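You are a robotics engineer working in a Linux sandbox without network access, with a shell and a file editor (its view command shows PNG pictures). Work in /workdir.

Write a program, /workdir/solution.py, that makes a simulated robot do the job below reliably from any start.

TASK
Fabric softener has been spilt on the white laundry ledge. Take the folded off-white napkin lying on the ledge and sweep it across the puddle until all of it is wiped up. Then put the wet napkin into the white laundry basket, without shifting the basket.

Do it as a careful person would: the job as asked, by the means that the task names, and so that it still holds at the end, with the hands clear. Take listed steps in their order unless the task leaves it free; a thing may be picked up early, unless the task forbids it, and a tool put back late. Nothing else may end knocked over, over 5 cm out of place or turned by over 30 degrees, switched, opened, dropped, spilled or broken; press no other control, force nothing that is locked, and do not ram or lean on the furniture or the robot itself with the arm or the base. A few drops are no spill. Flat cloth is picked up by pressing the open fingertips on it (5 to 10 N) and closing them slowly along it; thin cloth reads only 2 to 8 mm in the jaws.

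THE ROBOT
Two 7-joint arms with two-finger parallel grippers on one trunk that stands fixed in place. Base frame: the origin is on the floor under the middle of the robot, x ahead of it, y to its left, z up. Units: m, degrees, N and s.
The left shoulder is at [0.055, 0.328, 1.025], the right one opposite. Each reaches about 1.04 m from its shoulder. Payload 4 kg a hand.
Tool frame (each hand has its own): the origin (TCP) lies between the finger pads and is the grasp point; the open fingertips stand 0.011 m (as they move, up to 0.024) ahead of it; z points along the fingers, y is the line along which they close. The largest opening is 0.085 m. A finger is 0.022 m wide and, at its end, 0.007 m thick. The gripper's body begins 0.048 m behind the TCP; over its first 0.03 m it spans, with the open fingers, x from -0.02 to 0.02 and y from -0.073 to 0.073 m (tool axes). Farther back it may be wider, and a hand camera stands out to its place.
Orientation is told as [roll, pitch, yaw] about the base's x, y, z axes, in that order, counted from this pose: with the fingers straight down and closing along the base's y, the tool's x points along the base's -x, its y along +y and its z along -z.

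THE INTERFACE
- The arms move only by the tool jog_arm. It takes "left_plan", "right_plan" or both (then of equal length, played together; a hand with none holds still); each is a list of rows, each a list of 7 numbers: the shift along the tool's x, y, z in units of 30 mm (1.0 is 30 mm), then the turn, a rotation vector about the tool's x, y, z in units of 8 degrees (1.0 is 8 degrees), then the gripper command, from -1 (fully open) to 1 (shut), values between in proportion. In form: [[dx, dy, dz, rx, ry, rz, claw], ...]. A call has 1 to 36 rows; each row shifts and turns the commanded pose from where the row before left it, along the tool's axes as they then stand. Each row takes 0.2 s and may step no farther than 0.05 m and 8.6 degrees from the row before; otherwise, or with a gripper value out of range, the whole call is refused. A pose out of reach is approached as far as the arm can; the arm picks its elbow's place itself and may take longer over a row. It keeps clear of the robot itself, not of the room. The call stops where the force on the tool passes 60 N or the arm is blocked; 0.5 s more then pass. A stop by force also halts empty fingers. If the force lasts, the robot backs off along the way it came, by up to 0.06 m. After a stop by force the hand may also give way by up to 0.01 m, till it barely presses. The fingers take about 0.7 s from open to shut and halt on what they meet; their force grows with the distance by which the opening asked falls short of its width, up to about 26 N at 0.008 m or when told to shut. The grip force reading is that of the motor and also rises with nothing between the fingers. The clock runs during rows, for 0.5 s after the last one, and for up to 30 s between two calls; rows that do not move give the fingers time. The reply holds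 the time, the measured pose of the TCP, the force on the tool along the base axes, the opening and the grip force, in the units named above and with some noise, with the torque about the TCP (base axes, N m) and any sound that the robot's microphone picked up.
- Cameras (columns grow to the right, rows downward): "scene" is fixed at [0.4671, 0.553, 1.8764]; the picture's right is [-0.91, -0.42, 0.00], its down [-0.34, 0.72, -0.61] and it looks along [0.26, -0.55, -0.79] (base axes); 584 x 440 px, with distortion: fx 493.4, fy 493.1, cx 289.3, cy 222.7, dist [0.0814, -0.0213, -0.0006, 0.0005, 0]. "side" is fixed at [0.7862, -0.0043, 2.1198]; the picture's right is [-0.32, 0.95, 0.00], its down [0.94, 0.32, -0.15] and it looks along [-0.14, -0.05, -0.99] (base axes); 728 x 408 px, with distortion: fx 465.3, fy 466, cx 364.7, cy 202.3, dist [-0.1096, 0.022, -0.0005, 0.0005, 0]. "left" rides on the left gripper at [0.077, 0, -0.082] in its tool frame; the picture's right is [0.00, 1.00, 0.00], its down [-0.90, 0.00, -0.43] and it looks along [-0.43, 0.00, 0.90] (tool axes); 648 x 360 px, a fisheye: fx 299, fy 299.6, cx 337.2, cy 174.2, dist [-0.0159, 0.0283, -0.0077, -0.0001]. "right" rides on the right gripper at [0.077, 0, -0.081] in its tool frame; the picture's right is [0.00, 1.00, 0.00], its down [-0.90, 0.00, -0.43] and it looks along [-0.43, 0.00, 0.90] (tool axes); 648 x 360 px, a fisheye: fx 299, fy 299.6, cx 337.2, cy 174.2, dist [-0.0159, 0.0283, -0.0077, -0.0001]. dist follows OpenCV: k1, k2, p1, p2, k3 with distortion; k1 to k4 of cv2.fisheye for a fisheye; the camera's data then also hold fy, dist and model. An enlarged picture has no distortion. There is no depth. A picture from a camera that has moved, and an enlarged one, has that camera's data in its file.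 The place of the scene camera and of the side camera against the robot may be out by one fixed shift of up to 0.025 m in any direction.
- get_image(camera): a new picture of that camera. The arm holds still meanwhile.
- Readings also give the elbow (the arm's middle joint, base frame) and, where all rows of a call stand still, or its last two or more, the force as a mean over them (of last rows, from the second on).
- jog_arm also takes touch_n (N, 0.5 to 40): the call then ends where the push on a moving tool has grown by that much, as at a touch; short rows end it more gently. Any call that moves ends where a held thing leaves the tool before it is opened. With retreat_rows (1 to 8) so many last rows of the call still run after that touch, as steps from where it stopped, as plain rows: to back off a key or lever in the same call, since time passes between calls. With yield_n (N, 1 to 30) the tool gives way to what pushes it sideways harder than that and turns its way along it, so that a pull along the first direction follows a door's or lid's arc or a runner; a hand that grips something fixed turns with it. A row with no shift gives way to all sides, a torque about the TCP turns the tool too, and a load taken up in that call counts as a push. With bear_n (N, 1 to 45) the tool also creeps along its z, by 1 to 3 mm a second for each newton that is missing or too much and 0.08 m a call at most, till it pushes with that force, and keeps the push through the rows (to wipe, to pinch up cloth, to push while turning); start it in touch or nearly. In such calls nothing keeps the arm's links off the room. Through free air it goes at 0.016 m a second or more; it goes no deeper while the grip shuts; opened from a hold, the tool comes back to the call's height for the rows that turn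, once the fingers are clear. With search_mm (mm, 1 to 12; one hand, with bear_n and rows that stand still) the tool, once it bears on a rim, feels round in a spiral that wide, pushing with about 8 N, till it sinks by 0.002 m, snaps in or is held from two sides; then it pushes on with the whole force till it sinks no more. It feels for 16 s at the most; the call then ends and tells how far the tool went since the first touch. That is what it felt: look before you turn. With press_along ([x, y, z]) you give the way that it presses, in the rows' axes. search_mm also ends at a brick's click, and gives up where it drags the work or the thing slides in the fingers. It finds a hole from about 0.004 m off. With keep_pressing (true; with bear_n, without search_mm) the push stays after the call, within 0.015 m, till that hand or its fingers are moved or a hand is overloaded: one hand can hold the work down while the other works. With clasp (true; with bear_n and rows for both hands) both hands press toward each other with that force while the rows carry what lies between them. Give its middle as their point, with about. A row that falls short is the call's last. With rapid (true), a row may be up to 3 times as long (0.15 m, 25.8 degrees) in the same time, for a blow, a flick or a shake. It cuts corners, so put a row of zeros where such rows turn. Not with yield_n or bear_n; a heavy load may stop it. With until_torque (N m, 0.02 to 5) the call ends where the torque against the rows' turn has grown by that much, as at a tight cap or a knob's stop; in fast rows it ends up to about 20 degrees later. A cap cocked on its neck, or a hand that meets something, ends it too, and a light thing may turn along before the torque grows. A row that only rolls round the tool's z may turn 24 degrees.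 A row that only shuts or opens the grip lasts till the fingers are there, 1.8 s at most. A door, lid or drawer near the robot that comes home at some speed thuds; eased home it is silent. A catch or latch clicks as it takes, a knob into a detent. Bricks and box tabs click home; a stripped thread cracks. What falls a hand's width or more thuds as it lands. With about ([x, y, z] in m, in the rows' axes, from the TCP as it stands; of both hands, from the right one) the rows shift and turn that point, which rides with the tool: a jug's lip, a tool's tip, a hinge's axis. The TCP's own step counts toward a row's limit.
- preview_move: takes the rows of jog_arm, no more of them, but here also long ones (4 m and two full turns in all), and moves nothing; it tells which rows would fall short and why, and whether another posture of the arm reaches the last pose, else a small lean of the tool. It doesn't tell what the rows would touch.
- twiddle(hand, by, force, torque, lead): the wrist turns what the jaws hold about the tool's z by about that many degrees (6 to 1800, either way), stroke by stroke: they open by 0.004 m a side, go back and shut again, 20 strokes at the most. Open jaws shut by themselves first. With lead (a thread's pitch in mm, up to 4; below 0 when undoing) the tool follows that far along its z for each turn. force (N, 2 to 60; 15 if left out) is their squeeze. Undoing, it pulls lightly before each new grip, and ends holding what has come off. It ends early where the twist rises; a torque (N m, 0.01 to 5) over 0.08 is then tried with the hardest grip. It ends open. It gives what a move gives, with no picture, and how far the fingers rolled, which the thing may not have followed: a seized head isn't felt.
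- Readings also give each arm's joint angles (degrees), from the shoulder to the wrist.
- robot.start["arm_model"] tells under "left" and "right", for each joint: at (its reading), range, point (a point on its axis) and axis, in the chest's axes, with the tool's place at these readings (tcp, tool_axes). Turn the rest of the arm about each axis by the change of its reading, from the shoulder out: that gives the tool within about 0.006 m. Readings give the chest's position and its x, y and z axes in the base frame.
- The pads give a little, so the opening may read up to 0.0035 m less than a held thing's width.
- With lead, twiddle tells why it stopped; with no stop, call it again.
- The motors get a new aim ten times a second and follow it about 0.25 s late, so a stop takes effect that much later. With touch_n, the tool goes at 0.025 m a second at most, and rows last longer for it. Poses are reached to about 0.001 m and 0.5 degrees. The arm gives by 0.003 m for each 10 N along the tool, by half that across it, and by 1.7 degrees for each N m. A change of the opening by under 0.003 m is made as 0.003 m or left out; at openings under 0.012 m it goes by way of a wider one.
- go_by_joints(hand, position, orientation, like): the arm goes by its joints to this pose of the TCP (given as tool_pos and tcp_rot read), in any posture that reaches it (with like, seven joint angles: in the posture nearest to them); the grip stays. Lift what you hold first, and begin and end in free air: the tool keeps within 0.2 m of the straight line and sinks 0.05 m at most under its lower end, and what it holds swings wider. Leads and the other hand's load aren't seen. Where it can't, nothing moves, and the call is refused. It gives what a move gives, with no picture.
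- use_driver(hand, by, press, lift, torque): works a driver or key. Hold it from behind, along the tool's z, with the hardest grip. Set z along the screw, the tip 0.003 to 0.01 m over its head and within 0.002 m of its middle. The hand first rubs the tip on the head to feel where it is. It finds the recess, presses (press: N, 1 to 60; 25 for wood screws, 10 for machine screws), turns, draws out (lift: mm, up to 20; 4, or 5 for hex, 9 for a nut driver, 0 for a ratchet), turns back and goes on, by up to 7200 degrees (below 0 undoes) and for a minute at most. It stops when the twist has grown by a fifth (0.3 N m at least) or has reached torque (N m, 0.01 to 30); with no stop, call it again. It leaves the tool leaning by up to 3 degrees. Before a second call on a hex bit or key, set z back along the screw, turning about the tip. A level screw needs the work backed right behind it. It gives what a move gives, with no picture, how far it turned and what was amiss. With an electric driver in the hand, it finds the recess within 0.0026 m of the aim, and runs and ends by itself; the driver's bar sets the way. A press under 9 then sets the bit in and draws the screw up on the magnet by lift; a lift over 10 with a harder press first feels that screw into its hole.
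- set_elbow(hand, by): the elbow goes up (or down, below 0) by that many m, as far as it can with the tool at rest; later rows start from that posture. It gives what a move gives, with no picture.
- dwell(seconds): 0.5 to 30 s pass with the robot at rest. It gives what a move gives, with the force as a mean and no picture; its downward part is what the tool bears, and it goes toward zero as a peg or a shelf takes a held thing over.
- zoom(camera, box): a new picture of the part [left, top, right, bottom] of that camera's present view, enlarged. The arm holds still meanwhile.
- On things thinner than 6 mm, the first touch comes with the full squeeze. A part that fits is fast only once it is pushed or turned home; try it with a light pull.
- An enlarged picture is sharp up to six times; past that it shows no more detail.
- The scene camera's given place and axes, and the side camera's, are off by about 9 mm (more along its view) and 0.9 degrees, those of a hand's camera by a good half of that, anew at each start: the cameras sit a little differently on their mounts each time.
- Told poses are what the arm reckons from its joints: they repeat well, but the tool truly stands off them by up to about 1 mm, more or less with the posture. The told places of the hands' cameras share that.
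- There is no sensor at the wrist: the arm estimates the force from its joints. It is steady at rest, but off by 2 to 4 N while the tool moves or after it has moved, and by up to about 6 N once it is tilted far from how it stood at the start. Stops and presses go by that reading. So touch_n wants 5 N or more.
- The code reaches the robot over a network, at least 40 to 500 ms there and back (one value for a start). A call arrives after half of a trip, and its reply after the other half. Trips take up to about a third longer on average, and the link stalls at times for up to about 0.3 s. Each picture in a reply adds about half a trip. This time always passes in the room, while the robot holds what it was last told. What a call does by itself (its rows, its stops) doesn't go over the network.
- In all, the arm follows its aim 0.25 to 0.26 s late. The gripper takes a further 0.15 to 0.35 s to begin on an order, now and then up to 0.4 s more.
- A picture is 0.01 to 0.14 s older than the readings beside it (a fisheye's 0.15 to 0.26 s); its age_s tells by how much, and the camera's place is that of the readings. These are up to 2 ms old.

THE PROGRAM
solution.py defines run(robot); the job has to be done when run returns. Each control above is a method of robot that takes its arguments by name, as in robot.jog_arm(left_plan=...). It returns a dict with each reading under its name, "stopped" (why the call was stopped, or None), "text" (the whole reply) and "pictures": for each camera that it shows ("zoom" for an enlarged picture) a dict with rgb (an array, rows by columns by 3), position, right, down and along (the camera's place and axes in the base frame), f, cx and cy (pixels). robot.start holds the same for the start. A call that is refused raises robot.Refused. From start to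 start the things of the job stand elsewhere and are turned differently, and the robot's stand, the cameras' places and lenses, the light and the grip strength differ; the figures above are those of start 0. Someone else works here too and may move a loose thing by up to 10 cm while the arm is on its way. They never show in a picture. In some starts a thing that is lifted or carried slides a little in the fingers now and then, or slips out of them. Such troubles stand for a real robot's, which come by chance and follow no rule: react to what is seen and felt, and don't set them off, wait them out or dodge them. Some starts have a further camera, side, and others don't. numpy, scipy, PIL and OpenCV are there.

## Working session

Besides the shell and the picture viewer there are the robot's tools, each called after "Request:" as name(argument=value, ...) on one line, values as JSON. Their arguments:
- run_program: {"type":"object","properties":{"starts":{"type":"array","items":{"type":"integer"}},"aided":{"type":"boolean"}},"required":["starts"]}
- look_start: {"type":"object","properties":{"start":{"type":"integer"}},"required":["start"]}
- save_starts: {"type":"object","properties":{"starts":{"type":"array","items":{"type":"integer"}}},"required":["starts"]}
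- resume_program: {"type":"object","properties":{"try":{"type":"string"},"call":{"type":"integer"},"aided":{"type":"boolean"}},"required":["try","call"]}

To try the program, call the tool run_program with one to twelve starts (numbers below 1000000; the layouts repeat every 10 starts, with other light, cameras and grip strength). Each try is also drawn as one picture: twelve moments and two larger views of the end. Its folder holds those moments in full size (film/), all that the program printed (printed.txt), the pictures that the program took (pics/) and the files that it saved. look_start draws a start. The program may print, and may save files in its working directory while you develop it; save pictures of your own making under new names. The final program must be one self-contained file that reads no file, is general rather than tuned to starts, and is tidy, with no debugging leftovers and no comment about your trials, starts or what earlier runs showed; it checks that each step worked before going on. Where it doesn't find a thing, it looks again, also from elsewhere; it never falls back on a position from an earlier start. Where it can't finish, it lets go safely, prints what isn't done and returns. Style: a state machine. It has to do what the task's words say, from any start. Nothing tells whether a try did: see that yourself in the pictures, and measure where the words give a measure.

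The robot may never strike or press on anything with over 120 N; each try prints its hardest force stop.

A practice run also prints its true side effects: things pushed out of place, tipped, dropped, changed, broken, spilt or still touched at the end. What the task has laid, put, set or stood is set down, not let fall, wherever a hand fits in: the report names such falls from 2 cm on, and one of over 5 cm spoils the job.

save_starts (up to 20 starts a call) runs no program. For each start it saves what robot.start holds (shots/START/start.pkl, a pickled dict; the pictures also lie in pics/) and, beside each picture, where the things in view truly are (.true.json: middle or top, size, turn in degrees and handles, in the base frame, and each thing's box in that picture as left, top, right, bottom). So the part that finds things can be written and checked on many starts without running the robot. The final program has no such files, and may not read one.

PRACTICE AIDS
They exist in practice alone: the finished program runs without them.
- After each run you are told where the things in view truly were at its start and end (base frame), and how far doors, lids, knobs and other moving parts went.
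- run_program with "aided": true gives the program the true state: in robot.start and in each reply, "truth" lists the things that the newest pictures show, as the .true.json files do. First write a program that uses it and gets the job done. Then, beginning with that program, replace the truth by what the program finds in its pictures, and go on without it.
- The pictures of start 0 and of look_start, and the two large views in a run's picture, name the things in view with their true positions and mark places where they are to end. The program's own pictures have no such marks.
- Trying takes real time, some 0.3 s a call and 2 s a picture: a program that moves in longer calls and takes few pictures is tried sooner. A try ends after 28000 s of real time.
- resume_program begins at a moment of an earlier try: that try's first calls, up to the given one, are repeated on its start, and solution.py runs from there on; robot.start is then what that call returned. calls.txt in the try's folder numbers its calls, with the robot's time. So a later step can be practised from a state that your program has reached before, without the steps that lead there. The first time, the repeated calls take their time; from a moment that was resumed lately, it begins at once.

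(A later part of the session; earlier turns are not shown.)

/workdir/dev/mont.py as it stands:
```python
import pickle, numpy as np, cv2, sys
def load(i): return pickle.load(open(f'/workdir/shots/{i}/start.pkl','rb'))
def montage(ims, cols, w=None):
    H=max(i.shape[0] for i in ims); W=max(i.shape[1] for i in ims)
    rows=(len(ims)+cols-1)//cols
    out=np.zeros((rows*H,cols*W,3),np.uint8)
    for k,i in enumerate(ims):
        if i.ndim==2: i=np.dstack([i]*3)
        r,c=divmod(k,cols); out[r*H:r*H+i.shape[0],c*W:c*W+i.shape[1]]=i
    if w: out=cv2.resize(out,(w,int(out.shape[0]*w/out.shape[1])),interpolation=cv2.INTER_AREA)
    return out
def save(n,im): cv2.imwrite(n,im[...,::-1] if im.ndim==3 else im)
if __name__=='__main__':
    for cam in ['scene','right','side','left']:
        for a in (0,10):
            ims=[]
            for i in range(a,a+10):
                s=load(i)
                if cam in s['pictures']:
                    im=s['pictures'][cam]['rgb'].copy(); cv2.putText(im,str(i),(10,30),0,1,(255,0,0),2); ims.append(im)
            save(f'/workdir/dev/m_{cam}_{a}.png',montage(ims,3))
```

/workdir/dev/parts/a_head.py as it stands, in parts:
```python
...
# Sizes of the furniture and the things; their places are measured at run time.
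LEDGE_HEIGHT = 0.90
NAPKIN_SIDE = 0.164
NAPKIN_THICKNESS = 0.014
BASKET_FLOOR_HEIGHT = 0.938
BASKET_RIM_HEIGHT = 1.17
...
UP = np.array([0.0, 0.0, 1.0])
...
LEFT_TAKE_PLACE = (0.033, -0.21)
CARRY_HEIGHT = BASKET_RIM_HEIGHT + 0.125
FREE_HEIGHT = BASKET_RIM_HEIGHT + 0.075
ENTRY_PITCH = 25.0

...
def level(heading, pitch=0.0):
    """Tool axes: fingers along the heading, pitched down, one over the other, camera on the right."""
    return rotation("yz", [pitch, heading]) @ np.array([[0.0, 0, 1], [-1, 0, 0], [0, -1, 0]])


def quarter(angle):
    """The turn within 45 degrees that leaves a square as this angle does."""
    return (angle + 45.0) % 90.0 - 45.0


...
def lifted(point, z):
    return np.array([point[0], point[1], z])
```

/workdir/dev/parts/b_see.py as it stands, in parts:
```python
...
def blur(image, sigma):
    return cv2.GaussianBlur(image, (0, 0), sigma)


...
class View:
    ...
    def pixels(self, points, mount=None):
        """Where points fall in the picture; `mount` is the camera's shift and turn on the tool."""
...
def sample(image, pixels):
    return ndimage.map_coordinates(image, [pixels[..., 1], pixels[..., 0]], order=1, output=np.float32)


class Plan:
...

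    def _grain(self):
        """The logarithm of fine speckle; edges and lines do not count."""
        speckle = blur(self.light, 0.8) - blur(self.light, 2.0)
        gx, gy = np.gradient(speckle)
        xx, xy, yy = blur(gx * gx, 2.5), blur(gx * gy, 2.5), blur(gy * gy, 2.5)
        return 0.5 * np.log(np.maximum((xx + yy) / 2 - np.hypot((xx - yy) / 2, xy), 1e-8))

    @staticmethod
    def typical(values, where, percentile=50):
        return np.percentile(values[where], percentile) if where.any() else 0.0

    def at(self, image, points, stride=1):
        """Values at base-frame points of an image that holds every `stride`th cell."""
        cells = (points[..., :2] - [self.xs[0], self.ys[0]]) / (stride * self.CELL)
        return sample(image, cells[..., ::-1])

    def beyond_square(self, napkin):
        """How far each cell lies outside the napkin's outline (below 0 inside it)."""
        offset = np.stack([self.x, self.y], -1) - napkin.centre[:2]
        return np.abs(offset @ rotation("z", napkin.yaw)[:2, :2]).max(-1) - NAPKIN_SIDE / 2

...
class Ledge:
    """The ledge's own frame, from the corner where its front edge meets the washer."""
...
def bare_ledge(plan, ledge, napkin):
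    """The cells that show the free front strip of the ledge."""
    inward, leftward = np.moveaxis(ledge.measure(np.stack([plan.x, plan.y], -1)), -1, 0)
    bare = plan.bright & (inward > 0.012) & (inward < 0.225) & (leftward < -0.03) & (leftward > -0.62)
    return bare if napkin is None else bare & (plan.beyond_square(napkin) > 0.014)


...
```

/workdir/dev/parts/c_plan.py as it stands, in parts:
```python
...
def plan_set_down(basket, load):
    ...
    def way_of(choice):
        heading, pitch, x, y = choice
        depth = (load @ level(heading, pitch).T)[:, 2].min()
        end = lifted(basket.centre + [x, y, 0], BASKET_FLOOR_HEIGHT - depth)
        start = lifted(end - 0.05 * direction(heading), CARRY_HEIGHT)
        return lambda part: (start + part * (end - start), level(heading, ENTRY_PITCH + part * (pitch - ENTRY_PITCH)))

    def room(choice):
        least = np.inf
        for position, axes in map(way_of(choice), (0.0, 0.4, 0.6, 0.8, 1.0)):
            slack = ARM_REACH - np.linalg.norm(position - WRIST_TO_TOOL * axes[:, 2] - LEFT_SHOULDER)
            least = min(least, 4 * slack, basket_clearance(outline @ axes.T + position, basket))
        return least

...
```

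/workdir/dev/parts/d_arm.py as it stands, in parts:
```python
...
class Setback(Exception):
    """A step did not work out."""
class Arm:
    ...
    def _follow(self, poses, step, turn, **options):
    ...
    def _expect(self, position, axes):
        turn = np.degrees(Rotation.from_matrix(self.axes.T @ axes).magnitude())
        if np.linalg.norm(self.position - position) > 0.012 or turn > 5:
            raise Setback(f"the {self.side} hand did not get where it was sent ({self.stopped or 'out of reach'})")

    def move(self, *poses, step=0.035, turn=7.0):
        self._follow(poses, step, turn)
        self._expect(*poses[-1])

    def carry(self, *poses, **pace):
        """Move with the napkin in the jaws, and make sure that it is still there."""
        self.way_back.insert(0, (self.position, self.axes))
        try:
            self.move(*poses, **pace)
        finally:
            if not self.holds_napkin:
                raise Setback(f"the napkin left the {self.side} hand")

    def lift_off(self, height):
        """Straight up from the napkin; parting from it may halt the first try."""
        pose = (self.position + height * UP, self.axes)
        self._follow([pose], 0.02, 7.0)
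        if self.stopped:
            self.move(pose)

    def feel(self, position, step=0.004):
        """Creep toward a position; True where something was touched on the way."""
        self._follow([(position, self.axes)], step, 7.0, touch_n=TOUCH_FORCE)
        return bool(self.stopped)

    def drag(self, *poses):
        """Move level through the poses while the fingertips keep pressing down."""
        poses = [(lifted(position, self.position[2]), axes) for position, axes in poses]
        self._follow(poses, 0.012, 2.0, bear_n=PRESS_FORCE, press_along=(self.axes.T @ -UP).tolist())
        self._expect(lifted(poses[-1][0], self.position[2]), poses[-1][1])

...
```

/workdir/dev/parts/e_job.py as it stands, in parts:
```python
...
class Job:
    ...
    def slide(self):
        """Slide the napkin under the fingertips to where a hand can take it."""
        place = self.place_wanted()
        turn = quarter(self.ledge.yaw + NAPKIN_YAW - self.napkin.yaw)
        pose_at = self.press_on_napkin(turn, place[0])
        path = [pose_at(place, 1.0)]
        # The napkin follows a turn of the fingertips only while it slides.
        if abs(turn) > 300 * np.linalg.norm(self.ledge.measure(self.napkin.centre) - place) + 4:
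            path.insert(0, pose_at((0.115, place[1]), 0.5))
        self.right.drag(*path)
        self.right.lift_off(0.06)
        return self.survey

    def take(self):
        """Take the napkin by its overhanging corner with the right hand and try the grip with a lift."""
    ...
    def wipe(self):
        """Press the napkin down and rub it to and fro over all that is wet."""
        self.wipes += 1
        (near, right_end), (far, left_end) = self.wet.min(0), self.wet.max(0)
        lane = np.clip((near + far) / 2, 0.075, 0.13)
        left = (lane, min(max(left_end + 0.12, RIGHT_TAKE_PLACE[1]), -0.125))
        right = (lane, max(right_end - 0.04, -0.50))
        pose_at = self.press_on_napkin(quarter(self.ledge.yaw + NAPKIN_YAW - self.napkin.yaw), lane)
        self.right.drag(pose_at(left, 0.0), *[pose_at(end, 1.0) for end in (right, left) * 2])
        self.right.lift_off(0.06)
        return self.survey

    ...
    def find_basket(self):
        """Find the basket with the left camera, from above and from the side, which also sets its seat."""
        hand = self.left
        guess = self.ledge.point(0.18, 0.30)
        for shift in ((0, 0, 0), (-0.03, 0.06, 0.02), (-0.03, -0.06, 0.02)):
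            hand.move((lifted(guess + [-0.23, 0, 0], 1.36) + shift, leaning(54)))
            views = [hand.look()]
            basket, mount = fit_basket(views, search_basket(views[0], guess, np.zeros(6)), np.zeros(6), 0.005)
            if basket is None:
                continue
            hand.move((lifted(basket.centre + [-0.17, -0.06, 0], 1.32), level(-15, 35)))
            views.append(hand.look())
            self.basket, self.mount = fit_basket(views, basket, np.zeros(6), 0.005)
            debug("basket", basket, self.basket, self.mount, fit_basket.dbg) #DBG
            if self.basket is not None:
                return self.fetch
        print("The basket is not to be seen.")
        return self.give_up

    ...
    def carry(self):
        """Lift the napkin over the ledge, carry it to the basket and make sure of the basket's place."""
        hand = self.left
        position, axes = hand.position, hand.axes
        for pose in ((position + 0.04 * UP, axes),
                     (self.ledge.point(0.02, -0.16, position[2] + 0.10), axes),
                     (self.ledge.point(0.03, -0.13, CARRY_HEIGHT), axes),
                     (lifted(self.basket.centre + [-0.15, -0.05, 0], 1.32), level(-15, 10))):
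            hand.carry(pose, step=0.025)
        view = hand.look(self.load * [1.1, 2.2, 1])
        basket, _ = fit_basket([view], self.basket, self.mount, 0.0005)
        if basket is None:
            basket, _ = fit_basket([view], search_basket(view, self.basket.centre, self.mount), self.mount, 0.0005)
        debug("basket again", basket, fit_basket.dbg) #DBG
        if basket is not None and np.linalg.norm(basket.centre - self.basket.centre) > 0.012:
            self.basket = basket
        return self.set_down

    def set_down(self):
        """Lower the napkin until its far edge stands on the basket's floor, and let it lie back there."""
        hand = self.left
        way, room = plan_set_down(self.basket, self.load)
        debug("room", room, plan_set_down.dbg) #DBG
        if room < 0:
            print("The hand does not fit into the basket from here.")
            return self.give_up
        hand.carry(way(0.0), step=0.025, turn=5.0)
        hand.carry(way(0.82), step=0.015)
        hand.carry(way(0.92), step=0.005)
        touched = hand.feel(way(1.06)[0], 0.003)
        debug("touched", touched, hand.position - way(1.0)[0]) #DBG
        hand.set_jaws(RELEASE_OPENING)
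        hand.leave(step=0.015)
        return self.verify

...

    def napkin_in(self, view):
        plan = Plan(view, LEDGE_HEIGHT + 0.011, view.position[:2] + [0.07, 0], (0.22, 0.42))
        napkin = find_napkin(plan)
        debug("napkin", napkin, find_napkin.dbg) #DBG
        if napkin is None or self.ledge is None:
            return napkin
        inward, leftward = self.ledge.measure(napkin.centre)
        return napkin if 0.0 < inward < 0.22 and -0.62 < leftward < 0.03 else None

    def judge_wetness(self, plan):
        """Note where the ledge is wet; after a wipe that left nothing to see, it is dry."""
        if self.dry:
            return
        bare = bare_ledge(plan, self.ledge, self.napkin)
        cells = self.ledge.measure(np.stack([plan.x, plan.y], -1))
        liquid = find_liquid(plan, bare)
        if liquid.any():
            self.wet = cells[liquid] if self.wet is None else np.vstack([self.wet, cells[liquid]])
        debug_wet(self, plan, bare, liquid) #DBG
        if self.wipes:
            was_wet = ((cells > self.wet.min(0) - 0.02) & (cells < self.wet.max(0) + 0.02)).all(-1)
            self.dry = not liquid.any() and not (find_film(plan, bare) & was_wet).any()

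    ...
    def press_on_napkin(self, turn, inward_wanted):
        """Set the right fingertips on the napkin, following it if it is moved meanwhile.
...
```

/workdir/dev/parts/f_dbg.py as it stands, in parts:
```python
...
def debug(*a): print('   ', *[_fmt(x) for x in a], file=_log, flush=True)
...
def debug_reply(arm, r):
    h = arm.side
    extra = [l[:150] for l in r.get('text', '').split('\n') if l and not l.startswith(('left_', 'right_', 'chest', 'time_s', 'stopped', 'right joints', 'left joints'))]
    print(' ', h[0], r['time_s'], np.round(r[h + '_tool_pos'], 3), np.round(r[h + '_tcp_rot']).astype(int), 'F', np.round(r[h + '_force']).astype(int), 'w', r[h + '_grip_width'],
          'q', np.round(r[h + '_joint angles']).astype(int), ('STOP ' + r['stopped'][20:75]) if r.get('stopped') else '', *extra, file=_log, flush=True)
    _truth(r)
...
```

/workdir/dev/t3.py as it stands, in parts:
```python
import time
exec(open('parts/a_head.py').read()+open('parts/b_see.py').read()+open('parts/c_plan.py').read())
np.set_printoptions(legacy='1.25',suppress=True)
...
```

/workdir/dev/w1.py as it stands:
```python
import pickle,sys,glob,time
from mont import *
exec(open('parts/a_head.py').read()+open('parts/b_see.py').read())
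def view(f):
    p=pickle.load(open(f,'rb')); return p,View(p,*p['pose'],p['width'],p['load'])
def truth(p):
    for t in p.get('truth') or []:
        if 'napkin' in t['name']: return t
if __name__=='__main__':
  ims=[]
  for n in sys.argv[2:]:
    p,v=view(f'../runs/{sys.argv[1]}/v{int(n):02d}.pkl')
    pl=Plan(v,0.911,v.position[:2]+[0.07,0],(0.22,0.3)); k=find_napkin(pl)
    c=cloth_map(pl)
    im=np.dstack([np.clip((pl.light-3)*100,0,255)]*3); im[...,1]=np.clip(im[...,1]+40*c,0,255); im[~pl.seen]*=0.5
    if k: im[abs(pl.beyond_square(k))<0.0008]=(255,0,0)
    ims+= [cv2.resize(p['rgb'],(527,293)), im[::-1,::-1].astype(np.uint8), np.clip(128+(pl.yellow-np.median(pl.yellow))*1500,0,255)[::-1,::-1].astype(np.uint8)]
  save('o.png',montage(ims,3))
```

View /workdir/dev/o.png

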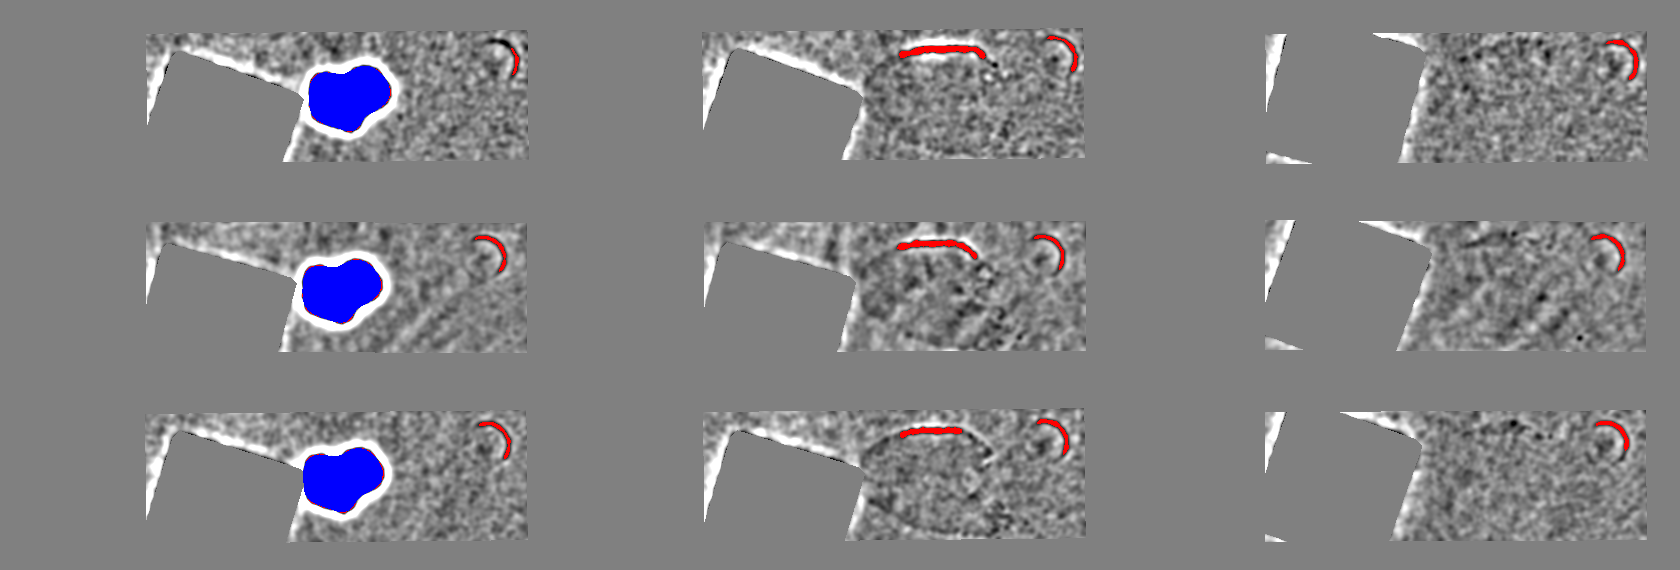

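```bash
cd /workdir/dev && cat > w5.py <<'EOF'
from w1 import *
import re
ims=[]
for run in sys.argv[1:]:
    log=open(f'../runs/{run}/log.txt').read()
    m=re.findall(r'miss \[.*?\] \[(.*?)\] (\S+)',log)[-1]; L=Ledge([float(x) for x in m[0].split()],float(m[1]))
    fs=[f for f in sorted(glob.glob(f'../runs/{run}/v*.pkl')) if pickle.load(open(f,'rb'))['state']=='survey']
    for f in fs[-4:-1]:
        p,v=view(f)
        i,l=np.meshgrid(np.arange(0.26,-0.0,-0.0008),np.arange(-0.2,-0.6,-0.0008),indexing='ij')
        P=np.dstack([np.stack([i,l],-1)@L.axes.T+L.corner,np.full(i.shape,0.9)])
        g=sample(v.log.mean(2),v.pixels(P)); d=blur(g,2.0)-cv2.medianBlur(np.clip((g-np.median(g))*300+128,0,255).astype(np.uint8),61)/300.0-np.median(g)+128/300
        im=np.dstack([np.clip(128+d*4000,0,255)]*3).astype(np.uint8)
        for k in (0.05,0.1,0.15,0.2,0.25): im[int((0.26-k)/0.0008),:12]=(255,0,0)
        ims.append(im)
save('o.png',montage(ims,3))
EOF
python3 w5.py 013_start30 013_start27 013_start22
```

```text
(no output)
```

View /workdir/dev/o.png

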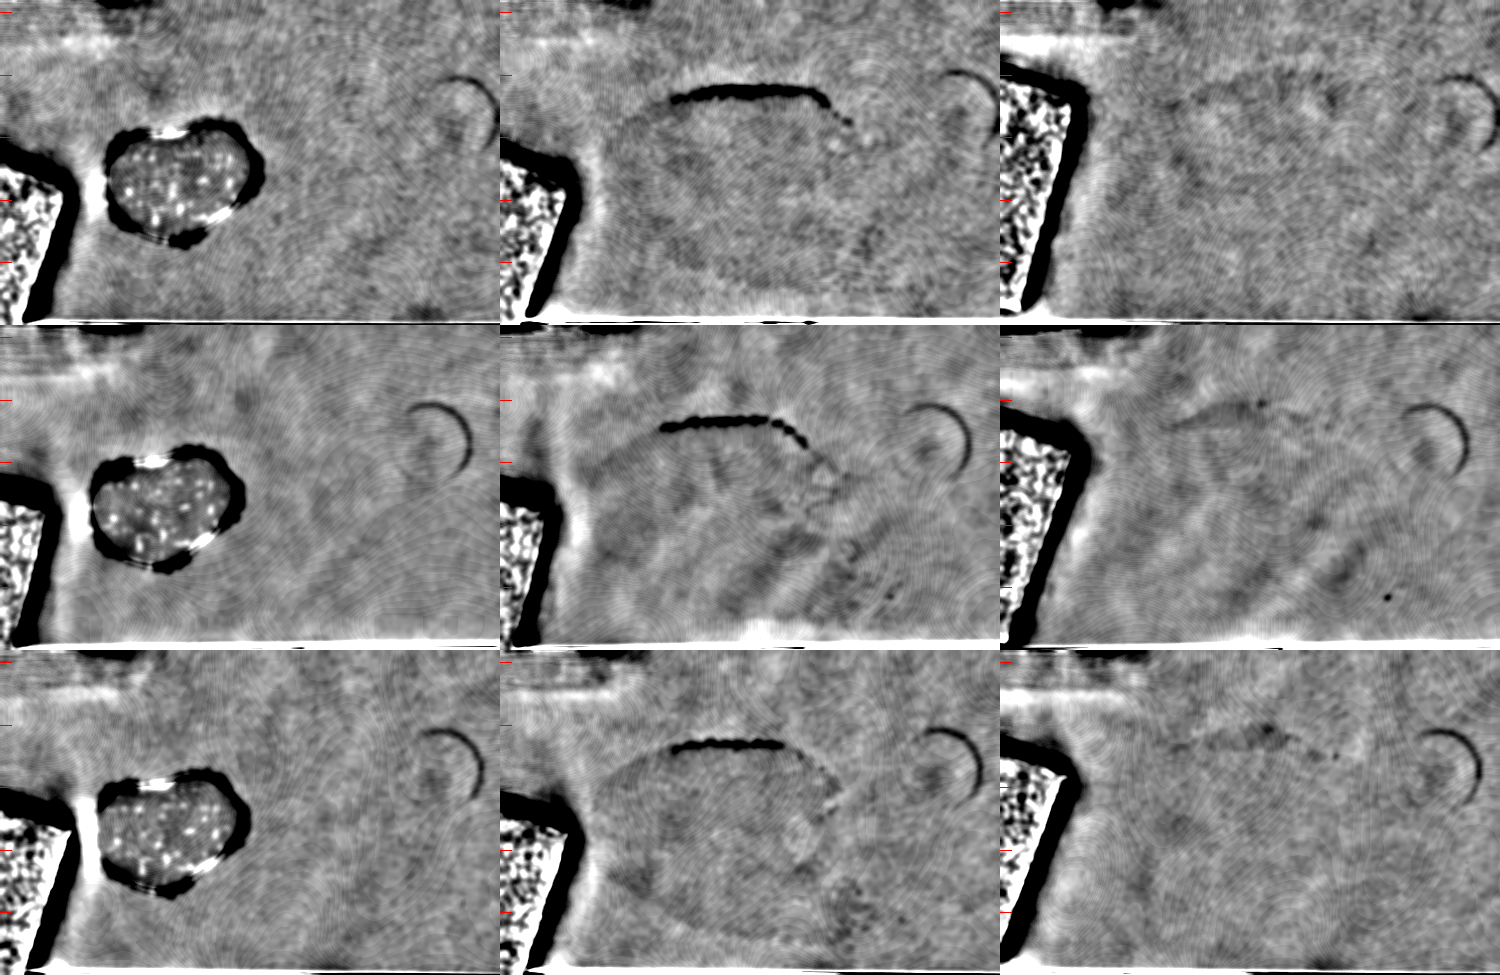

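```bash
cd /workdir/dev && python3 - <<'EOF'
s=open('parts/d_arm.py').read()
a=s.index("    def carry(self"); b=s.index("    def lift_off")
s=s[:a]+'''    def carry(self, *poses, step, turn=7.0):
        """Move with the napkin in the jaws, and make sure that it is still there."""
        self.way_back.insert(0, (self.position, self.axes))
        self._follow(poses, step, turn)
        if not self.holds_napkin:
            raise Setback(f"the napkin left the {self.side} hand")
        self._expect(*poses[-1])

'''+s[b:]
open('parts/d_arm.py','w').write(s)

s=open('parts/c_plan.py').read()
s=s.replace('''        return lambda part: (start + part * (end - start), level(heading, ENTRY_PITCH + part * (pitch - ENTRY_PITCH)))
''','''        return lambda part: (start + part * (end - start),
                             level(heading, np.interp(part, [0, FEEL_FROM], [ENTRY_PITCH, pitch])))
''')
s=s.replace("(0.0, 0.4, 0.6, 0.8, 1.0)","(0.0, 0.4, 0.65, FEEL_FROM, 1.0)")
open('parts/c_plan.py','w').write(s)

s=open('parts/a_head.py').read()
s=s.replace("ENTRY_PITCH = 25.0","ENTRY_PITCH = 28.0\nFEEL_FROM = 0.88                           # the part of the way into the basket that is made unfelt")
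s=s.replace("LEDGE_HEIGHT = 0.90\n","LEDGE_HEIGHT = 0.90\nLEDGE_FREE_DEPTH = 0.235                   # the strip before the things that stand on the ledge\nLEDGE_FREE_LENGTH = 0.62\n")
open('parts/a_head.py','w').write(s)

s=open('parts/b_see.py').read()
s=s.replace("    bare = plan.bright & (inward > 0.012) & (inward < 0.225) & (leftward < -0.03) & (leftward > -0.62)\n",
"    bare = (plan.bright & (inward > 0.012) & (inward < LEDGE_FREE_DEPTH - 0.01)\n            & (leftward < -0.03) & (leftward > -LEDGE_FREE_LENGTH))\n")
open('parts/b_see.py','w').write(s)

s=open('parts/e_job.py').read()
a=s.index('''        """Press the napkin down and rub'''); b=s.index("        self.right.lift_off(0.06)\n        return self.survey\n\n    # ---- states: into")
s=s[:a]+'''        """Press the napkin down and rub it to and fro, in two lanes, over all that is wet or smeared."""
        self.wipes += 1
        half = NAPKIN_SIDE / 2
        (near, right), (far, left) = self.wet.min(0) - SMEAR, self.wet.max(0) + SMEAR
        near, far = np.clip([near + half, far - half], 0.06, LEDGE_FREE_DEPTH - half - 0.02)
        right, left = max(right, half + 0.04 - LEDGE_FREE_LENGTH), min(left + half, -half - 0.04)
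        pose_at = self.press_on_napkin(quarter(self.ledge.yaw - self.napkin.yaw), near)
        corners = ((near, right), (far, right), (far, left), (far, right), (near, right), (near, left))
        self.right.drag(pose_at((near, left), 0.0), *[pose_at(corner, 1.0) for corner in corners])
'''+s[b:]
s=s.replace("((cells > self.wet.min(0) - 0.02) & (cells < self.wet.max(0) + 0.02)).all(-1)","((cells > self.wet.min(0) - SMEAR) & (cells < self.wet.max(0) + SMEAR)).all(-1)")
s=s.replace("hand.move((lifted(basket.centre + [-0.17, -0.06, 0], 1.32), level(-15, 35)))","hand.move(self.over(basket))")
s=s.replace('''                     (lifted(self.basket.centre + [-0.15, -0.05, 0], 1.32), level(-15, 10))):''','''                     self.over(self.basket)):''')
s=s.replace('''    def napkin_in(self, view):''','''    @staticmethod
    def over(basket):
        """A pose from which the left hand, gripping level, looks into the basket."""
        return lifted(basket.centre + [-0.15, -0.05, 0], BASKET_RIM_HEIGHT + 0.15), level(-15, 33)

    def napkin_in(self, view):''')
a=s.index("        hand.carry(way(0.82)"); b=s.index('        debug("touched"')
s=s[:a]+'''        hand.carry(way(FEEL_FROM), step=0.012)
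        touched = hand.feel(way(1.0)[0] - min(0.7 * room, 0.022) * UP, 0.003)
'''+s[b:]
s=s.replace("0.0 < inward < 0.22 and -0.62 < leftward < 0.03","0.0 < inward < LEDGE_FREE_DEPTH and -LEDGE_FREE_LENGTH < leftward < 0.03")
open('parts/e_job.py','w').write(s)
s=open('parts/a_head.py').read()
s=s.replace("CARRY_HEIGHT =","SMEAR = 0.06                               # how far the napkin may push liquid beyond the puddle\nCARRY_HEIGHT =")
open('parts/a_head.py','w').write(s)
s=open('parts/f_dbg.py').read()
s=s.replace("""('STOP ' + r['stopped'][20:75])""","""'E', np.round(r[h + '_elbow'], 2), ('STOP ' + r['stopped'][20:75])""")
open('parts/f_dbg.py','w').write(s)
EOF
sh build.sh; cat t3.py | head -30; python3 t3.py
```

```text
import time
exec(open('parts/a_head.py').read()+open('parts/b_see.py').read()+open('parts/c_plan.py').read())
np.set_printoptions(legacy='1.25',suppress=True)
for rot in (0,12,45):
  c=box_points((-.082,.082),(-.007,.007),(-.082,.082))@rotation('y',rot).T+[0,0,0.07 if rot<40 else .09]
  for off in ((0,0),(0,.1),(0,-.05),(.05,-.05),(.05,.05),(.05,-.1),(.1,0),(.1,-.1),(.1,.1),(-.05,0)):
    t=time.time(); w,r=plan_set_down(Basket(np.array([.835+off[0],.185+off[1],0]),0),c); print(rot,off,round(r,4),plan_set_down.dbg.round(3),w(1)[0].round(3),round(time.time()-t,2))
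0 (0, 0) 0.0351 [-9.998 60.463 -0.011 -0.   ] [0.824 0.185 1.074] 0.18
0 (0, 0.1) 0.035 [-10.001  60.675  -0.01    0.   ] [0.825 0.285 1.074] 0.19
0 (0, -0.05) 0.035 [-9.939 60.455 -0.011 -0.   ] [0.824 0.135 1.074] 0.19
0 (0.05, -0.05) 0.0264 [-1.362 56.202 -0.016  0.05 ] [0.869 0.185 1.068] 0.18
0 (0.05, 0.05) 0.0332 [ 0.164 56.367 -0.009  0.013] [0.876 0.248 1.068] 0.18
0 (0.05, -0.1) 0.0197 [-4.458 53.534 -0.012  0.035] [0.873 0.12  1.064] 0.19
0 (0.1, 0) 0.0058 [-8.653 48.038 -0.005  0.   ] [0.93  0.185 1.056] 0.18
0 (0.1, -0.1) 0.0002 [-8.788 48.745 -0.014  0.067] [0.921 0.152 1.057] 0.18
0 (0.1, 0.1) 0.0095 [-7.906 49.389 -0.005 -0.005] [0.93  0.28  1.058] 0.19
0 (-0.05, 0) 0.035 [-10.001  60.675  -0.01    0.   ] [0.775 0.185 1.074] 0.18
12 (0, 0) 0.035 [-10.     59.799  -0.014   0.   ] [0.821 0.185 1.086] 0.18
12 (0, 0.1) 0.035 [-10.001  59.81   -0.014   0.   ] [0.821 0.285 1.086] 0.18
12 (0, -0.05) 0.035 [-10.001  59.874  -0.014  -0.   ] [0.821 0.135 1.086] 0.18
12 (0.05, -0.05) 0.0276 [-1.845 55.316 -0.018  0.041] [0.867 0.176 1.08 ] 0.19
12 (0.05, 0.05) 0.034 [ 2.688 55.502 -0.013 -0.   ] [0.872 0.235 1.08 ] 0.18
12 (0.05, -0.1) 0.0229 [-3.034 54.788 -0.021  0.059] [0.864 0.144 1.079] 0.19
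12 (0.1, 0) 0.0088 [-3.725 48.229 -0.01   0.011] [0.925 0.196 1.067] 0.19
12 (0.1, -0.1) 0.0013 [-6.404 46.55  -0.012  0.04 ] [0.923 0.125 1.064] 0.18
12 (0.1, 0.1) 0.0129 [ 1.25  51.256 -0.021  0.022] [0.914 0.307 1.073] 0.18
12 (-0.05, 0) 0.035 [-10.001  59.81   -0.014   0.   ] [0.771 0.185 1.086] 0.19
45 (0, 0) 0.035 [-9.999 58.211 -0.026 -0.   ] [0.809 0.185 1.117] 0.19
45 (0, 0.1) 0.035 [-10.     58.17   -0.026   0.   ] [0.809 0.285 1.117] 0.19
45 (0, -0.05) 0.0351 [-9.954 58.209 -0.026  0.   ] [0.809 0.135 1.117] 0.19
45 (0.05, -0.05) 0.0275 [-10.     54.878  -0.028   0.039] [0.857 0.174 1.11 ] 0.19
45 (0.05, 0.05) 0.0304 [-10.015  55.988  -0.028   0.001] [0.857 0.236 1.113] 0.18
45 (0.05, -0.1) 0.0246 [-10.     53.835  -0.028   0.051] [0.857 0.136 1.108] 0.19
45 (0.1, 0) 0.0151 [-3.077 50.107 -0.032  0.051] [0.903 0.236 1.101] 0.19
45 (0.1, -0.1) 0.0085 [-2.897 48.557 -0.032  0.08 ] [0.903 0.165 1.097] 0.19
45 (0.1, 0.1) 0.0178 [-0.608 50.689 -0.032  0.011] [0.903 0.296 1.102] 0.18
45 (-0.05, 0) 0.035 [-10.001  58.183  -0.026   0.   ] [0.759 0.185 1.117] 0.18
```

Request:
run_program(starts=[31,33,34,35,36,38,39,45], aided=true)

```text
start 31: the program ran to its end; ended at 161 s after 74 calls; force stops 0; side effects: none; picture: runs/014_start31/film.png
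truly, at the start (base frame, m): folded napkin middle [0.741, -0.206, 0.907], turned -5.0 degrees; white laundry basket top [0.835, 0.235, 0.937], turned -90.0 degrees; washer water level button middle [0.489, 0.326, 0.888], slid to -0.0 (shut 0.0, open 0.003); washer program button middle [0.489, 0.381, 0.888], slid to -0.0 (shut 0.0, open 0.003); washer start button middle [0.489, 0.14, 0.888], slid to -0.0 (shut 0.0, open 0.003); washer power button middle [0.489, 0.085, 0.888], slid to -0.0 (shut 0.0, open 0.003)
truly, at the end (base frame, m): folded napkin middle [0.808, 0.237, 0.944], turned -1.0 degrees; white laundry basket top [0.835, 0.235, 0.937], turned -90.0 degrees; folded jute bag middle [0.814, -0.821, 1.114], turned -90.0 degrees; dryer heat dial middle [0.728, -0.498, 1.486], turned to 0.0 degrees (shut -50.0, open 50.0); paisley shopping bag middle [0.88, -0.789, 1.095], turned -90.0 degrees; folded jute bag middle [0.874, -0.821, 1.121], turned -90.0 degrees; right switch on the ledge power point middle [0.7, -0.933, 1.099], turned to -10.0 degrees (shut -10.0, open 10.0); dryer timer dial middle [0.728, -0.421, 1.486], turned to 0.0 degrees (shut 0.0, open 240.0); washer water level button middle [0.489, 0.326, 0.888], slid to -0.0 (shut 0.0, open 0.003); washer program button middle [0.489, 0.381, 0.888], slid to -0.0 (shut 0.0, open 0.003); folded jute bag middle [0.934, -0.821, 1.109], turned -90.0 degrees
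truly, parts that move: washer water level button slides from 0 (shut) to 3 (open) mm: -0 at the start, -0 to -0 on the way, -0 at the end; washer program button slides from 0 (shut) to 3 (open) mm: -0 at the start, -0 to -0 on the way, -0 at the end; washer start button slides from 0 (shut) to 3 (open) mm: -0 at the start, -0 to -0 on the way, -0 at the end; washer power button slides from 0 (shut) to 3 (open) mm: -0 at the start, -0 to -0 on the way, -0 at the end; dryer timer dial turns from 0 (shut) to 240 (open) degrees: 0 at the start, 0 to 0 on the way, 0 at the end; dryer heat dial turns from -50 (shut) to 50 (open) degrees: 0 at the start, 0 to 0 on the way, 0 at the end; washing machine lid turns from 0 (shut) to 100 (open) degrees: -0 at the start, -0 to -0 on the way, -0 at the end; hot washing machine tap turns from 0 (shut) to 180 (open) degrees: 180 at the start, 180 to 180 on the way, 180 at the end
Done: the puddle is wiped up and the napkin lies in the basket.

start 33: the program ran to its end; ended at 171 s after 80 calls; force stops 0; side effects: none; picture: runs/014_start33/film.png
truly, at the start (base frame, m): folded napkin middle [0.752, -0.303, 0.907], turned -25.0 degrees; white laundry basket top [0.835, 0.135, 0.937], turned -90.0 degrees; washer program button middle [0.489, 0.281, 0.888], slid to -0.0 (shut 0.0, open 0.003); washer water level button middle [0.489, 0.226, 0.888], slid to -0.0 (shut 0.0, open 0.003); washer start button middle [0.489, 0.04, 0.888], slid to -0.0 (shut 0.0, open 0.003); washer power button middle [0.489, -0.015, 0.888], slid to -0.0 (shut 0.0, open 0.003)
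truly, at the end (base frame, m): folded napkin middle [0.809, 0.137, 0.944], turned -1.0 degrees; white laundry basket top [0.835, 0.135, 0.937], turned -90.0 degrees; folded jute bag middle [0.814, -0.921, 1.114], turned -90.0 degrees; dryer heat dial middle [0.728, -0.598, 1.486], turned to 0.0 degrees (shut -50.0, open 50.0); paisley shopping bag middle [0.88, -0.889, 1.095], turned -90.0 degrees; folded jute bag middle [0.874, -0.921, 1.121], turned -90.0 degrees; dryer timer dial middle [0.728, -0.521, 1.486], turned to 0.0 degrees (shut 0.0, open 240.0); right switch on the ledge power point middle [0.7, -1.033, 1.099], turned to -10.0 degrees (shut -10.0, open 10.0); washer program button middle [0.489, 0.281, 0.888], slid to -0.0 (shut 0.0, open 0.003); folded jute bag middle [0.934, -0.921, 1.109], turned -90.0 degrees; washer water level button middle [0.489, 0.226, 0.888], slid to -0.0 (shut 0.0, open 0.003)
truly, parts that move: washer program button slides from 0 (shut) to 3 (open) mm: -0 at the start, -0 to -0 on the way, -0 at the end; washer water level button slides from 0 (shut) to 3 (open) mm: -0 at the start, -0 to -0 on the way, -0 at the end; washer start button slides from 0 (shut) to 3 (open) mm: -0 at the start, -0 to -0 on the way, -0 at the end; washer power button slides from 0 (shut) to 3 (open) mm: -0 at the start, -0 to -0 on the way, -0 at the end; dryer timer dial turns from 0 (shut) to 240 (open) degrees: 0 at the start, 0 to 0 on the way, 0 at the end; dryer heat dial turns from -50 (shut) to 50 (open) degrees: 0 at the start, 0 to 0 on the way, 0 at the end; washing machine lid turns from 0 (shut) to 100 (open) degrees: -0 at the start, -0 to -0 on the way, -0 at the end; hot washing machine tap turns from 0 (shut) to 180 (open) degrees: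 180 at the start, 180 to 180 on the way, 180 at the end
Done: the puddle is wiped up and the napkin lies in the basket.

start 34: the program ran to its end; ended at 186 s after 86 calls; force stops 0; side effects: none; picture: runs/014_start34/film.png
truly, at the start (base frame, m): folded napkin middle [0.757, -0.254, 0.907], turned 84.0 degrees; white laundry basket top [0.835, 0.185, 0.937], turned -90.0 degrees; washer program button middle [0.489, 0.331, 0.888], slid to -0.0 (shut 0.0, open 0.003); washer water level button middle [0.489, 0.276, 0.888], slid to -0.0 (shut 0.0, open 0.003); washer start button middle [0.489, 0.09, 0.888], slid to -0.0 (shut 0.0, open 0.003); washer power button middle [0.489, 0.035, 0.888], slid to -0.0 (shut 0.0, open 0.003)
truly, at the end (base frame, m): folded napkin middle [0.811, 0.187, 0.944], turned 87.0 degrees; white laundry basket top [0.835, 0.185, 0.937], turned -90.0 degrees; folded jute bag middle [0.814, -0.871, 1.114], turned -90.0 degrees; dryer heat dial middle [0.728, -0.548, 1.486], turned to 0.0 degrees (shut -50.0, open 50.0); paisley shopping bag middle [0.88, -0.839, 1.095], turned -90.0 degrees; folded jute bag middle [0.874, -0.871, 1.121], turned -90.0 degrees; right switch on the ledge power point middle [0.7, -0.983, 1.099], turned to -10.0 degrees (shut -10.0, open 10.0); dryer timer dial middle [0.728, -0.471, 1.486], turned to 0.0 degrees (shut 0.0, open 240.0); washer program button middle [0.489, 0.331, 0.888], slid to -0.0 (shut 0.0, open 0.003); washer water level button middle [0.489, 0.276, 0.888], slid to -0.0 (shut 0.0, open 0.003); folded jute bag middle [0.934, -0.871, 1.109], turned -90.0 degrees
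truly, parts that move: washer program button slides from 0 (shut) to 3 (open) mm: -0 at the start, -0 to -0 on the way, -0 at the end; washer water level button slides from 0 (shut) to 3 (open) mm: -0 at the start, -0 to -0 on the way, -0 at the end; washer start button slides from 0 (shut) to 3 (open) mm: -0 at the start, -0 to -0 on the way, -0 at the end; washer power button slides from 0 (shut) to 3 (open) mm: -0 at the start, -0 to -0 on the way, -0 at the end; dryer timer dial turns from 0 (shut) to 240 (open) degrees: 0 at the start, 0 to 0 on the way, 0 at the end; dryer heat dial turns from -50 (shut) to 50 (open) degrees: 0 at the start, 0 to 0 on the way, 0 at the end; washing machine lid turns from 0 (shut) to 100 (open) degrees: -0 at the start, -0 to -0 on the way, -0 at the end; hot washing machine tap turns from 0 (shut) to 180 (open) degrees: 180 at the start, 180 to 180 on the way, 180 at the end
Done: the puddle is wiped up and the napkin lies in the basket.

start 35: the program ran to its end; ended at 196 s after 86 calls; force stops 0; side effects: none; picture: runs/014_start35/film.png
truly, at the start (base frame, m): folded napkin middle [0.848, -0.259, 0.907], turned -94.0 degrees; white laundry basket top [0.885, 0.135, 0.937], turned -90.0 degrees; washer program button middle [0.539, 0.281, 0.888], slid to -0.0 (shut 0.0, open 0.003); washer water level button middle [0.539, 0.226, 0.888], slid to -0.0 (shut 0.0, open 0.003); washer start button middle [0.539, 0.04, 0.888], slid to -0.0 (shut 0.0, open 0.003); washer power button middle [0.539, -0.015, 0.888], slid to -0.0 (shut 0.0, open 0.003)
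truly, at the end (base frame, m): folded napkin middle [0.865, 0.171, 0.944], turned -91.0 degrees; white laundry basket top [0.885, 0.135, 0.937], turned -90.0 degrees; folded jute bag middle [0.864, -0.921, 1.114], turned -90.0 degrees; dryer heat dial middle [0.778, -0.598, 1.486], turned to 0.0 degrees (shut -50.0, open 50.0); paisley shopping bag middle [0.93, -0.889, 1.095], turned -90.0 degrees; folded jute bag middle [0.924, -0.921, 1.121], turned -90.0 degrees; dryer timer dial middle [0.778, -0.521, 1.486], turned to 0.0 degrees (shut 0.0, open 240.0); washer program button middle [0.539, 0.281, 0.888], slid to -0.0 (shut 0.0, open 0.003); folded jute bag middle [0.984, -0.921, 1.109], turned -90.0 degrees; washer water level button middle [0.539, 0.226, 0.888], slid to -0.0 (shut 0.0, open 0.003)
truly, parts that move: washer program button slides from 0 (shut) to 3 (open) mm: -0 at the start, -0 to -0 on the way, -0 at the end; washer water level button slides from 0 (shut) to 3 (open) mm: -0 at the start, -0 to -0 on the way, -0 at the end; washer start button slides from 0 (shut) to 3 (open) mm: -0 at the start, -0 to -0 on the way, -0 at the end; washer power button slides from 0 (shut) to 3 (open) mm: -0 at the start, -0 to -0 on the way, -0 at the end; dryer timer dial turns from 0 (shut) to 240 (open) degrees: 0 at the start, 0 to 0 on the way, 0 at the end; washing machine lid turns from 0 (shut) to 100 (open) degrees: -0 at the start, -0 to -0 on the way, -0 at the end; cold washing machine tap turns from 0 (shut) to 180 (open) degrees: 180 at the start, 180 to 180 on the way, 180 at the end; dryer heat dial turns from -50 (shut) to 50 (open) degrees: 0 at the start, 0 to 0 on the way, 0 at the end
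Done: the puddle is wiped up and the napkin lies in the basket.

start 36: the program ran to its end; ended at 185 s after 83 calls; force stops 0; side effects: none; picture: runs/014_start36/film.png
truly, at the start (base frame, m): folded napkin middle [0.783, -0.203, 0.907], turned -180.0 degrees; white laundry basket top [0.835, 0.185, 0.937], turned -90.0 degrees; washer program button middle [0.489, 0.331, 0.888], slid to -0.0 (shut 0.0, open 0.003); washer water level button middle [0.489, 0.276, 0.888], slid to -0.0 (shut 0.0, open 0.003); washer start button middle [0.489, 0.09, 0.888], slid to -0.0 (shut 0.0, open 0.003); washer power button middle [0.489, 0.035, 0.888], slid to -0.0 (shut 0.0, open 0.003)
truly, at the end (base frame, m): folded napkin middle [0.811, 0.187, 0.944], turned 177.0 degrees; white laundry basket top [0.835, 0.185, 0.937], turned -90.0 degrees; folded jute bag middle [0.814, -0.871, 1.114], turned -90.0 degrees; dryer heat dial middle [0.728, -0.548, 1.486], turned to 0.0 degrees (shut -50.0, open 50.0); dryer timer dial middle [0.728, -0.471, 1.486], turned to 0.0 degrees (shut 0.0, open 240.0); paisley shopping bag middle [0.88, -0.839, 1.095], turned -90.0 degrees; folded jute bag middle [0.874, -0.871, 1.121], turned -90.0 degrees; washer program button middle [0.489, 0.331, 0.888], slid to -0.0 (shut 0.0, open 0.003); washer water level button middle [0.489, 0.276, 0.888], slid to -0.0 (shut 0.0, open 0.003)
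truly, parts that move: washer program button slides from 0 (shut) to 3 (open) mm: -0 at the start, -0 to -0 on the way, -0 at the end; washer water level button slides from 0 (shut) to 3 (open) mm: -0 at the start, -0 to -0 on the way, -0 at the end; washer start button slides from 0 (shut) to 3 (open) mm: -0 at the start, -0 to -0 on the way, -0 at the end; washer power button slides from 0 (shut) to 3 (open) mm: -0 at the start, -0 to -0 on the way, -0 at the end; dryer timer dial turns from 0 (shut) to 240 (open) degrees: 0 at the start, 0 to 0 on the way, 0 at the end; dryer heat dial turns from -50 (shut) to 50 (open) degrees: 0 at the start, 0 to 0 on the way, 0 at the end; washing machine lid turns from 0 (shut) to 100 (open) degrees: -0 at the start, -0 to -0 on the way, -0 at the end; cold washing machine tap turns from 0 (shut) to 180 (open) degrees: 180 at the start, 180 to 180 on the way, 180 at the end
Done: the puddle is wiped up and the napkin lies in the basket.

start 38: the program ran to its end; ended at 172 s after 74 calls; force stops 0; side effects: none; picture: runs/014_start38/film.png
truly, at the start (base frame, m): folded napkin middle [0.784, -0.204, 0.907], turned 164.0 degrees; white laundry basket top [0.885, 0.235, 0.937], turned -90.0 degrees; washer water level button middle [0.539, 0.326, 0.888], slid to -0.0 (shut 0.0, open 0.003); washer program button middle [0.539, 0.381, 0.888], slid to -0.0 (shut 0.0, open 0.003); washer start button middle [0.539, 0.14, 0.888], slid to -0.0 (shut 0.0, open 0.003); washer power button middle [0.539, 0.085, 0.888], slid to -0.0 (shut 0.0, open 0.003)
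truly, at the end (base frame, m): folded napkin middle [0.866, 0.24, 0.944], turned -178.0 degrees; white laundry basket top [0.885, 0.235, 0.937], turned -90.0 degrees; folded jute bag middle [0.864, -0.821, 1.114], turned -90.0 degrees; dryer heat dial middle [0.778, -0.498, 1.486], turned to 0.0 degrees (shut -50.0, open 50.0); paisley shopping bag middle [0.93, -0.789, 1.095], turned -90.0 degrees; folded jute bag middle [0.924, -0.821, 1.121], turned -90.0 degrees; right switch on the ledge power point middle [0.75, -0.933, 1.099], turned to -10.0 degrees (shut -10.0, open 10.0); dryer timer dial middle [0.778, -0.421, 1.486], turned to 0.0 degrees (shut 0.0, open 240.0); washer water level button middle [0.539, 0.326, 0.888], slid to -0.0 (shut 0.0, open 0.003); washer program button middle [0.539, 0.381, 0.888], slid to -0.0 (shut 0.0, open 0.003); folded jute bag middle [0.984, -0.821, 1.109], turned -90.0 degrees
truly, parts that move: washer water level button slides from 0 (shut) to 3 (open) mm: -0 at the start, -0 to -0 on the way, -0 at the end; washer program button slides from 0 (shut) to 3 (open) mm: -0 at the start, -0 to -0 on the way, -0 at the end; washer start button slides from 0 (shut) to 3 (open) mm: -0 at the start, -0 to -0 on the way, -0 at the end; washer power button slides from 0 (shut) to 3 (open) mm: -0 at the start, -0 to -0 on the way, -0 at the end; dryer timer dial turns from 0 (shut) to 240 (open) degrees: 0 at the start, 0 to 0 on the way, 0 at the end; dryer heat dial turns from -50 (shut) to 50 (open) degrees: 0 at the start, 0 to 0 on the way, 0 at the end; washing machine lid turns from 0 (shut) to 100 (open) degrees: -0 at the start, -0 to -0 on the way, -0 at the end; hot washing machine tap turns from 0 (shut) to 180 (open)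 degrees: 180 at the start, 180 to 180 on the way, 180 at the end
Done: the puddle is wiped up and the napkin lies in the basket.

start 39: the program ran to its end; ended at 178 s after 74 calls; force stops 0; side effects: none; picture: runs/014_start39/film.png
truly, at the start (base frame, m): folded napkin middle [0.787, -0.237, 0.907], turned -28.0 degrees; white laundry basket top [0.885, 0.185, 0.937], turned -90.0 degrees; washer program button middle [0.539, 0.331, 0.888], slid to -0.0 (shut 0.0, open 0.003); washer water level button middle [0.539, 0.276, 0.888], slid to -0.0 (shut 0.0, open 0.003); washer start button middle [0.539, 0.09, 0.888], slid to -0.0 (shut 0.0, open 0.003); washer power button middle [0.539, 0.035, 0.888], slid to -0.0 (shut 0.0, open 0.003)
truly, at the end (base frame, m): folded napkin middle [0.864, 0.218, 0.944], turned -1.0 degrees; white laundry basket top [0.885, 0.185, 0.937], turned -90.0 degrees; dryer heat dial middle [0.778, -0.548, 1.486], turned to 0.0 degrees (shut -50.0, open 50.0); paisley shopping bag middle [0.93, -0.839, 1.095], turned -90.0 degrees; right switch on the ledge power point middle [0.75, -0.983, 1.099], turned to -10.0 degrees (shut -10.0, open 10.0); dryer timer dial middle [0.778, -0.471, 1.486], turned to 0.0 degrees (shut 0.0, open 240.0); washer program button middle [0.539, 0.331, 0.888], slid to -0.0 (shut 0.0, open 0.003); washer water level button middle [0.539, 0.276, 0.888], slid to -0.0 (shut 0.0, open 0.003)
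truly, parts that move: washer program button slides from 0 (shut) to 3 (open) mm: -0 at the start, -0 to -0 on the way, -0 at the end; washer water level button slides from 0 (shut) to 3 (open) mm: -0 at the start, -0 to -0 on the way, -0 at the end; washer start button slides from 0 (shut) to 3 (open) mm: -0 at the start, -0 to -0 on the way, -0 at the end; washer power button slides from 0 (shut) to 3 (open) mm: -0 at the start, -0 to -0 on the way, -0 at the end; dryer timer dial turns from 0 (shut) to 240 (open) degrees: 0 at the start, 0 to 0 on the way, 0 at the end; dryer heat dial turns from -50 (shut) to 50 (open) degrees: 0 at the start, 0 to 0 on the way, 0 at the end; washing machine lid turns from 0 (shut) to 100 (open) degrees: -0 at the start, -0 to -0 on the way, -0 at the end; hot washing machine tap turns from 0 (shut) to 180 (open) degrees: 180 at the start, 180 to 180 on the way, 180 at the end
Done: the puddle is wiped up and the napkin lies in the basket.

start 45: the program ran to its end; ended at 221 s after 87 calls; force stops 0; side effects: none; picture: runs/014_start45/film.png
truly, at the start (base frame, m): folded napkin middle [0.848, -0.259, 0.907], turned -94.0 degrees; white laundry basket top [0.885, 0.135, 0.937], turned -90.0 degrees; washer program button middle [0.539, 0.281, 0.888], slid to -0.0 (shut 0.0, open 0.003); washer water level button middle [0.539, 0.226, 0.888], slid to -0.0 (shut 0.0, open 0.003); washer start button middle [0.539, 0.04, 0.888], slid to -0.0 (shut 0.0, open 0.003); washer power button middle [0.539, -0.015, 0.888], slid to -0.0 (shut 0.0, open 0.003)
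truly, at the end (base frame, m): folded napkin middle [0.933, 0.135, 0.944], turned -97.0 degrees; white laundry basket top [0.911, 0.145, 0.937], turned -92.0 degrees; folded jute bag middle [0.864, -0.921, 1.114], turned -90.0 degrees; dryer heat dial middle [0.778, -0.598, 1.486], turned to 0.0 degrees (shut -50.0, open 50.0); paisley shopping bag middle [0.93, -0.889, 1.095], turned -90.0 degrees; folded jute bag middle [0.924, -0.921, 1.121], turned -90.0 degrees; dryer timer dial middle [0.778, -0.521, 1.486], turned to 0.0 degrees (shut 0.0, open 240.0); washer program button middle [0.539, 0.281, 0.888], slid to -0.0 (shut 0.0, open 0.003); folded jute bag middle [0.984, -0.921, 1.109], turned -90.0 degrees; washer water level button middle [0.539, 0.226, 0.888], slid to -0.0 (shut 0.0, open 0.003)
truly, parts that move: washer program button slides from 0 (shut) to 3 (open) mm: -0 at the start, -0 to -0 on the way, -0 at the end; washer water level button slides from 0 (shut) to 3 (open) mm: -0 at the start, -0 to -0 on the way, -0 at the end; washer start button slides from 0 (shut) to 3 (open) mm: -0 at the start, -0 to -0 on the way, -0 at the end; washer power button slides from 0 (shut) to 3 (open) mm: -0 at the start, -0 to -0 on the way, -0 at the end; dryer timer dial turns from 0 (shut) to 240 (open) degrees: 0 at the start, 0 to 0 on the way, 0 at the end; washing machine lid turns from 0 (shut) to 100 (open) degrees: -0 at the start, -0 to -0 on the way, -0 at the end; cold washing machine tap turns from 0 (shut) to 180 (open) degrees: 180 at the start, 180 to 180 on the way, 180 at the end; dryer heat dial turns from -50 (shut) to 50 (open) degrees: 0 at the start, 0 to 0 on the way, 0 at the end
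Setback in the step 'verify': the left hand did not get where it was sent (out of reach)
Setback in the step 'verify': the left hand did not get where it was sent (out of reach)
Setback in the step 'verify': the left hand did not get where it was sent (out of reach)
Setback in the step 'verify': the left hand did not get where it was sent (out of reach)
Setback in the step 'verify': the left hand did not get where it was sent (out of reach)
Setback in the step 'verify': the left hand did not get where it was sent (out of reach)
Setback in the step 'verify': the left hand did not get where it was sent (out of reach)
Setback in the step 'verify': the left hand did not get where it was sent (out of reach)
Giving up: the step 'verify' keeps coming back.
Not done: the napkin was not seen in the basket.
```

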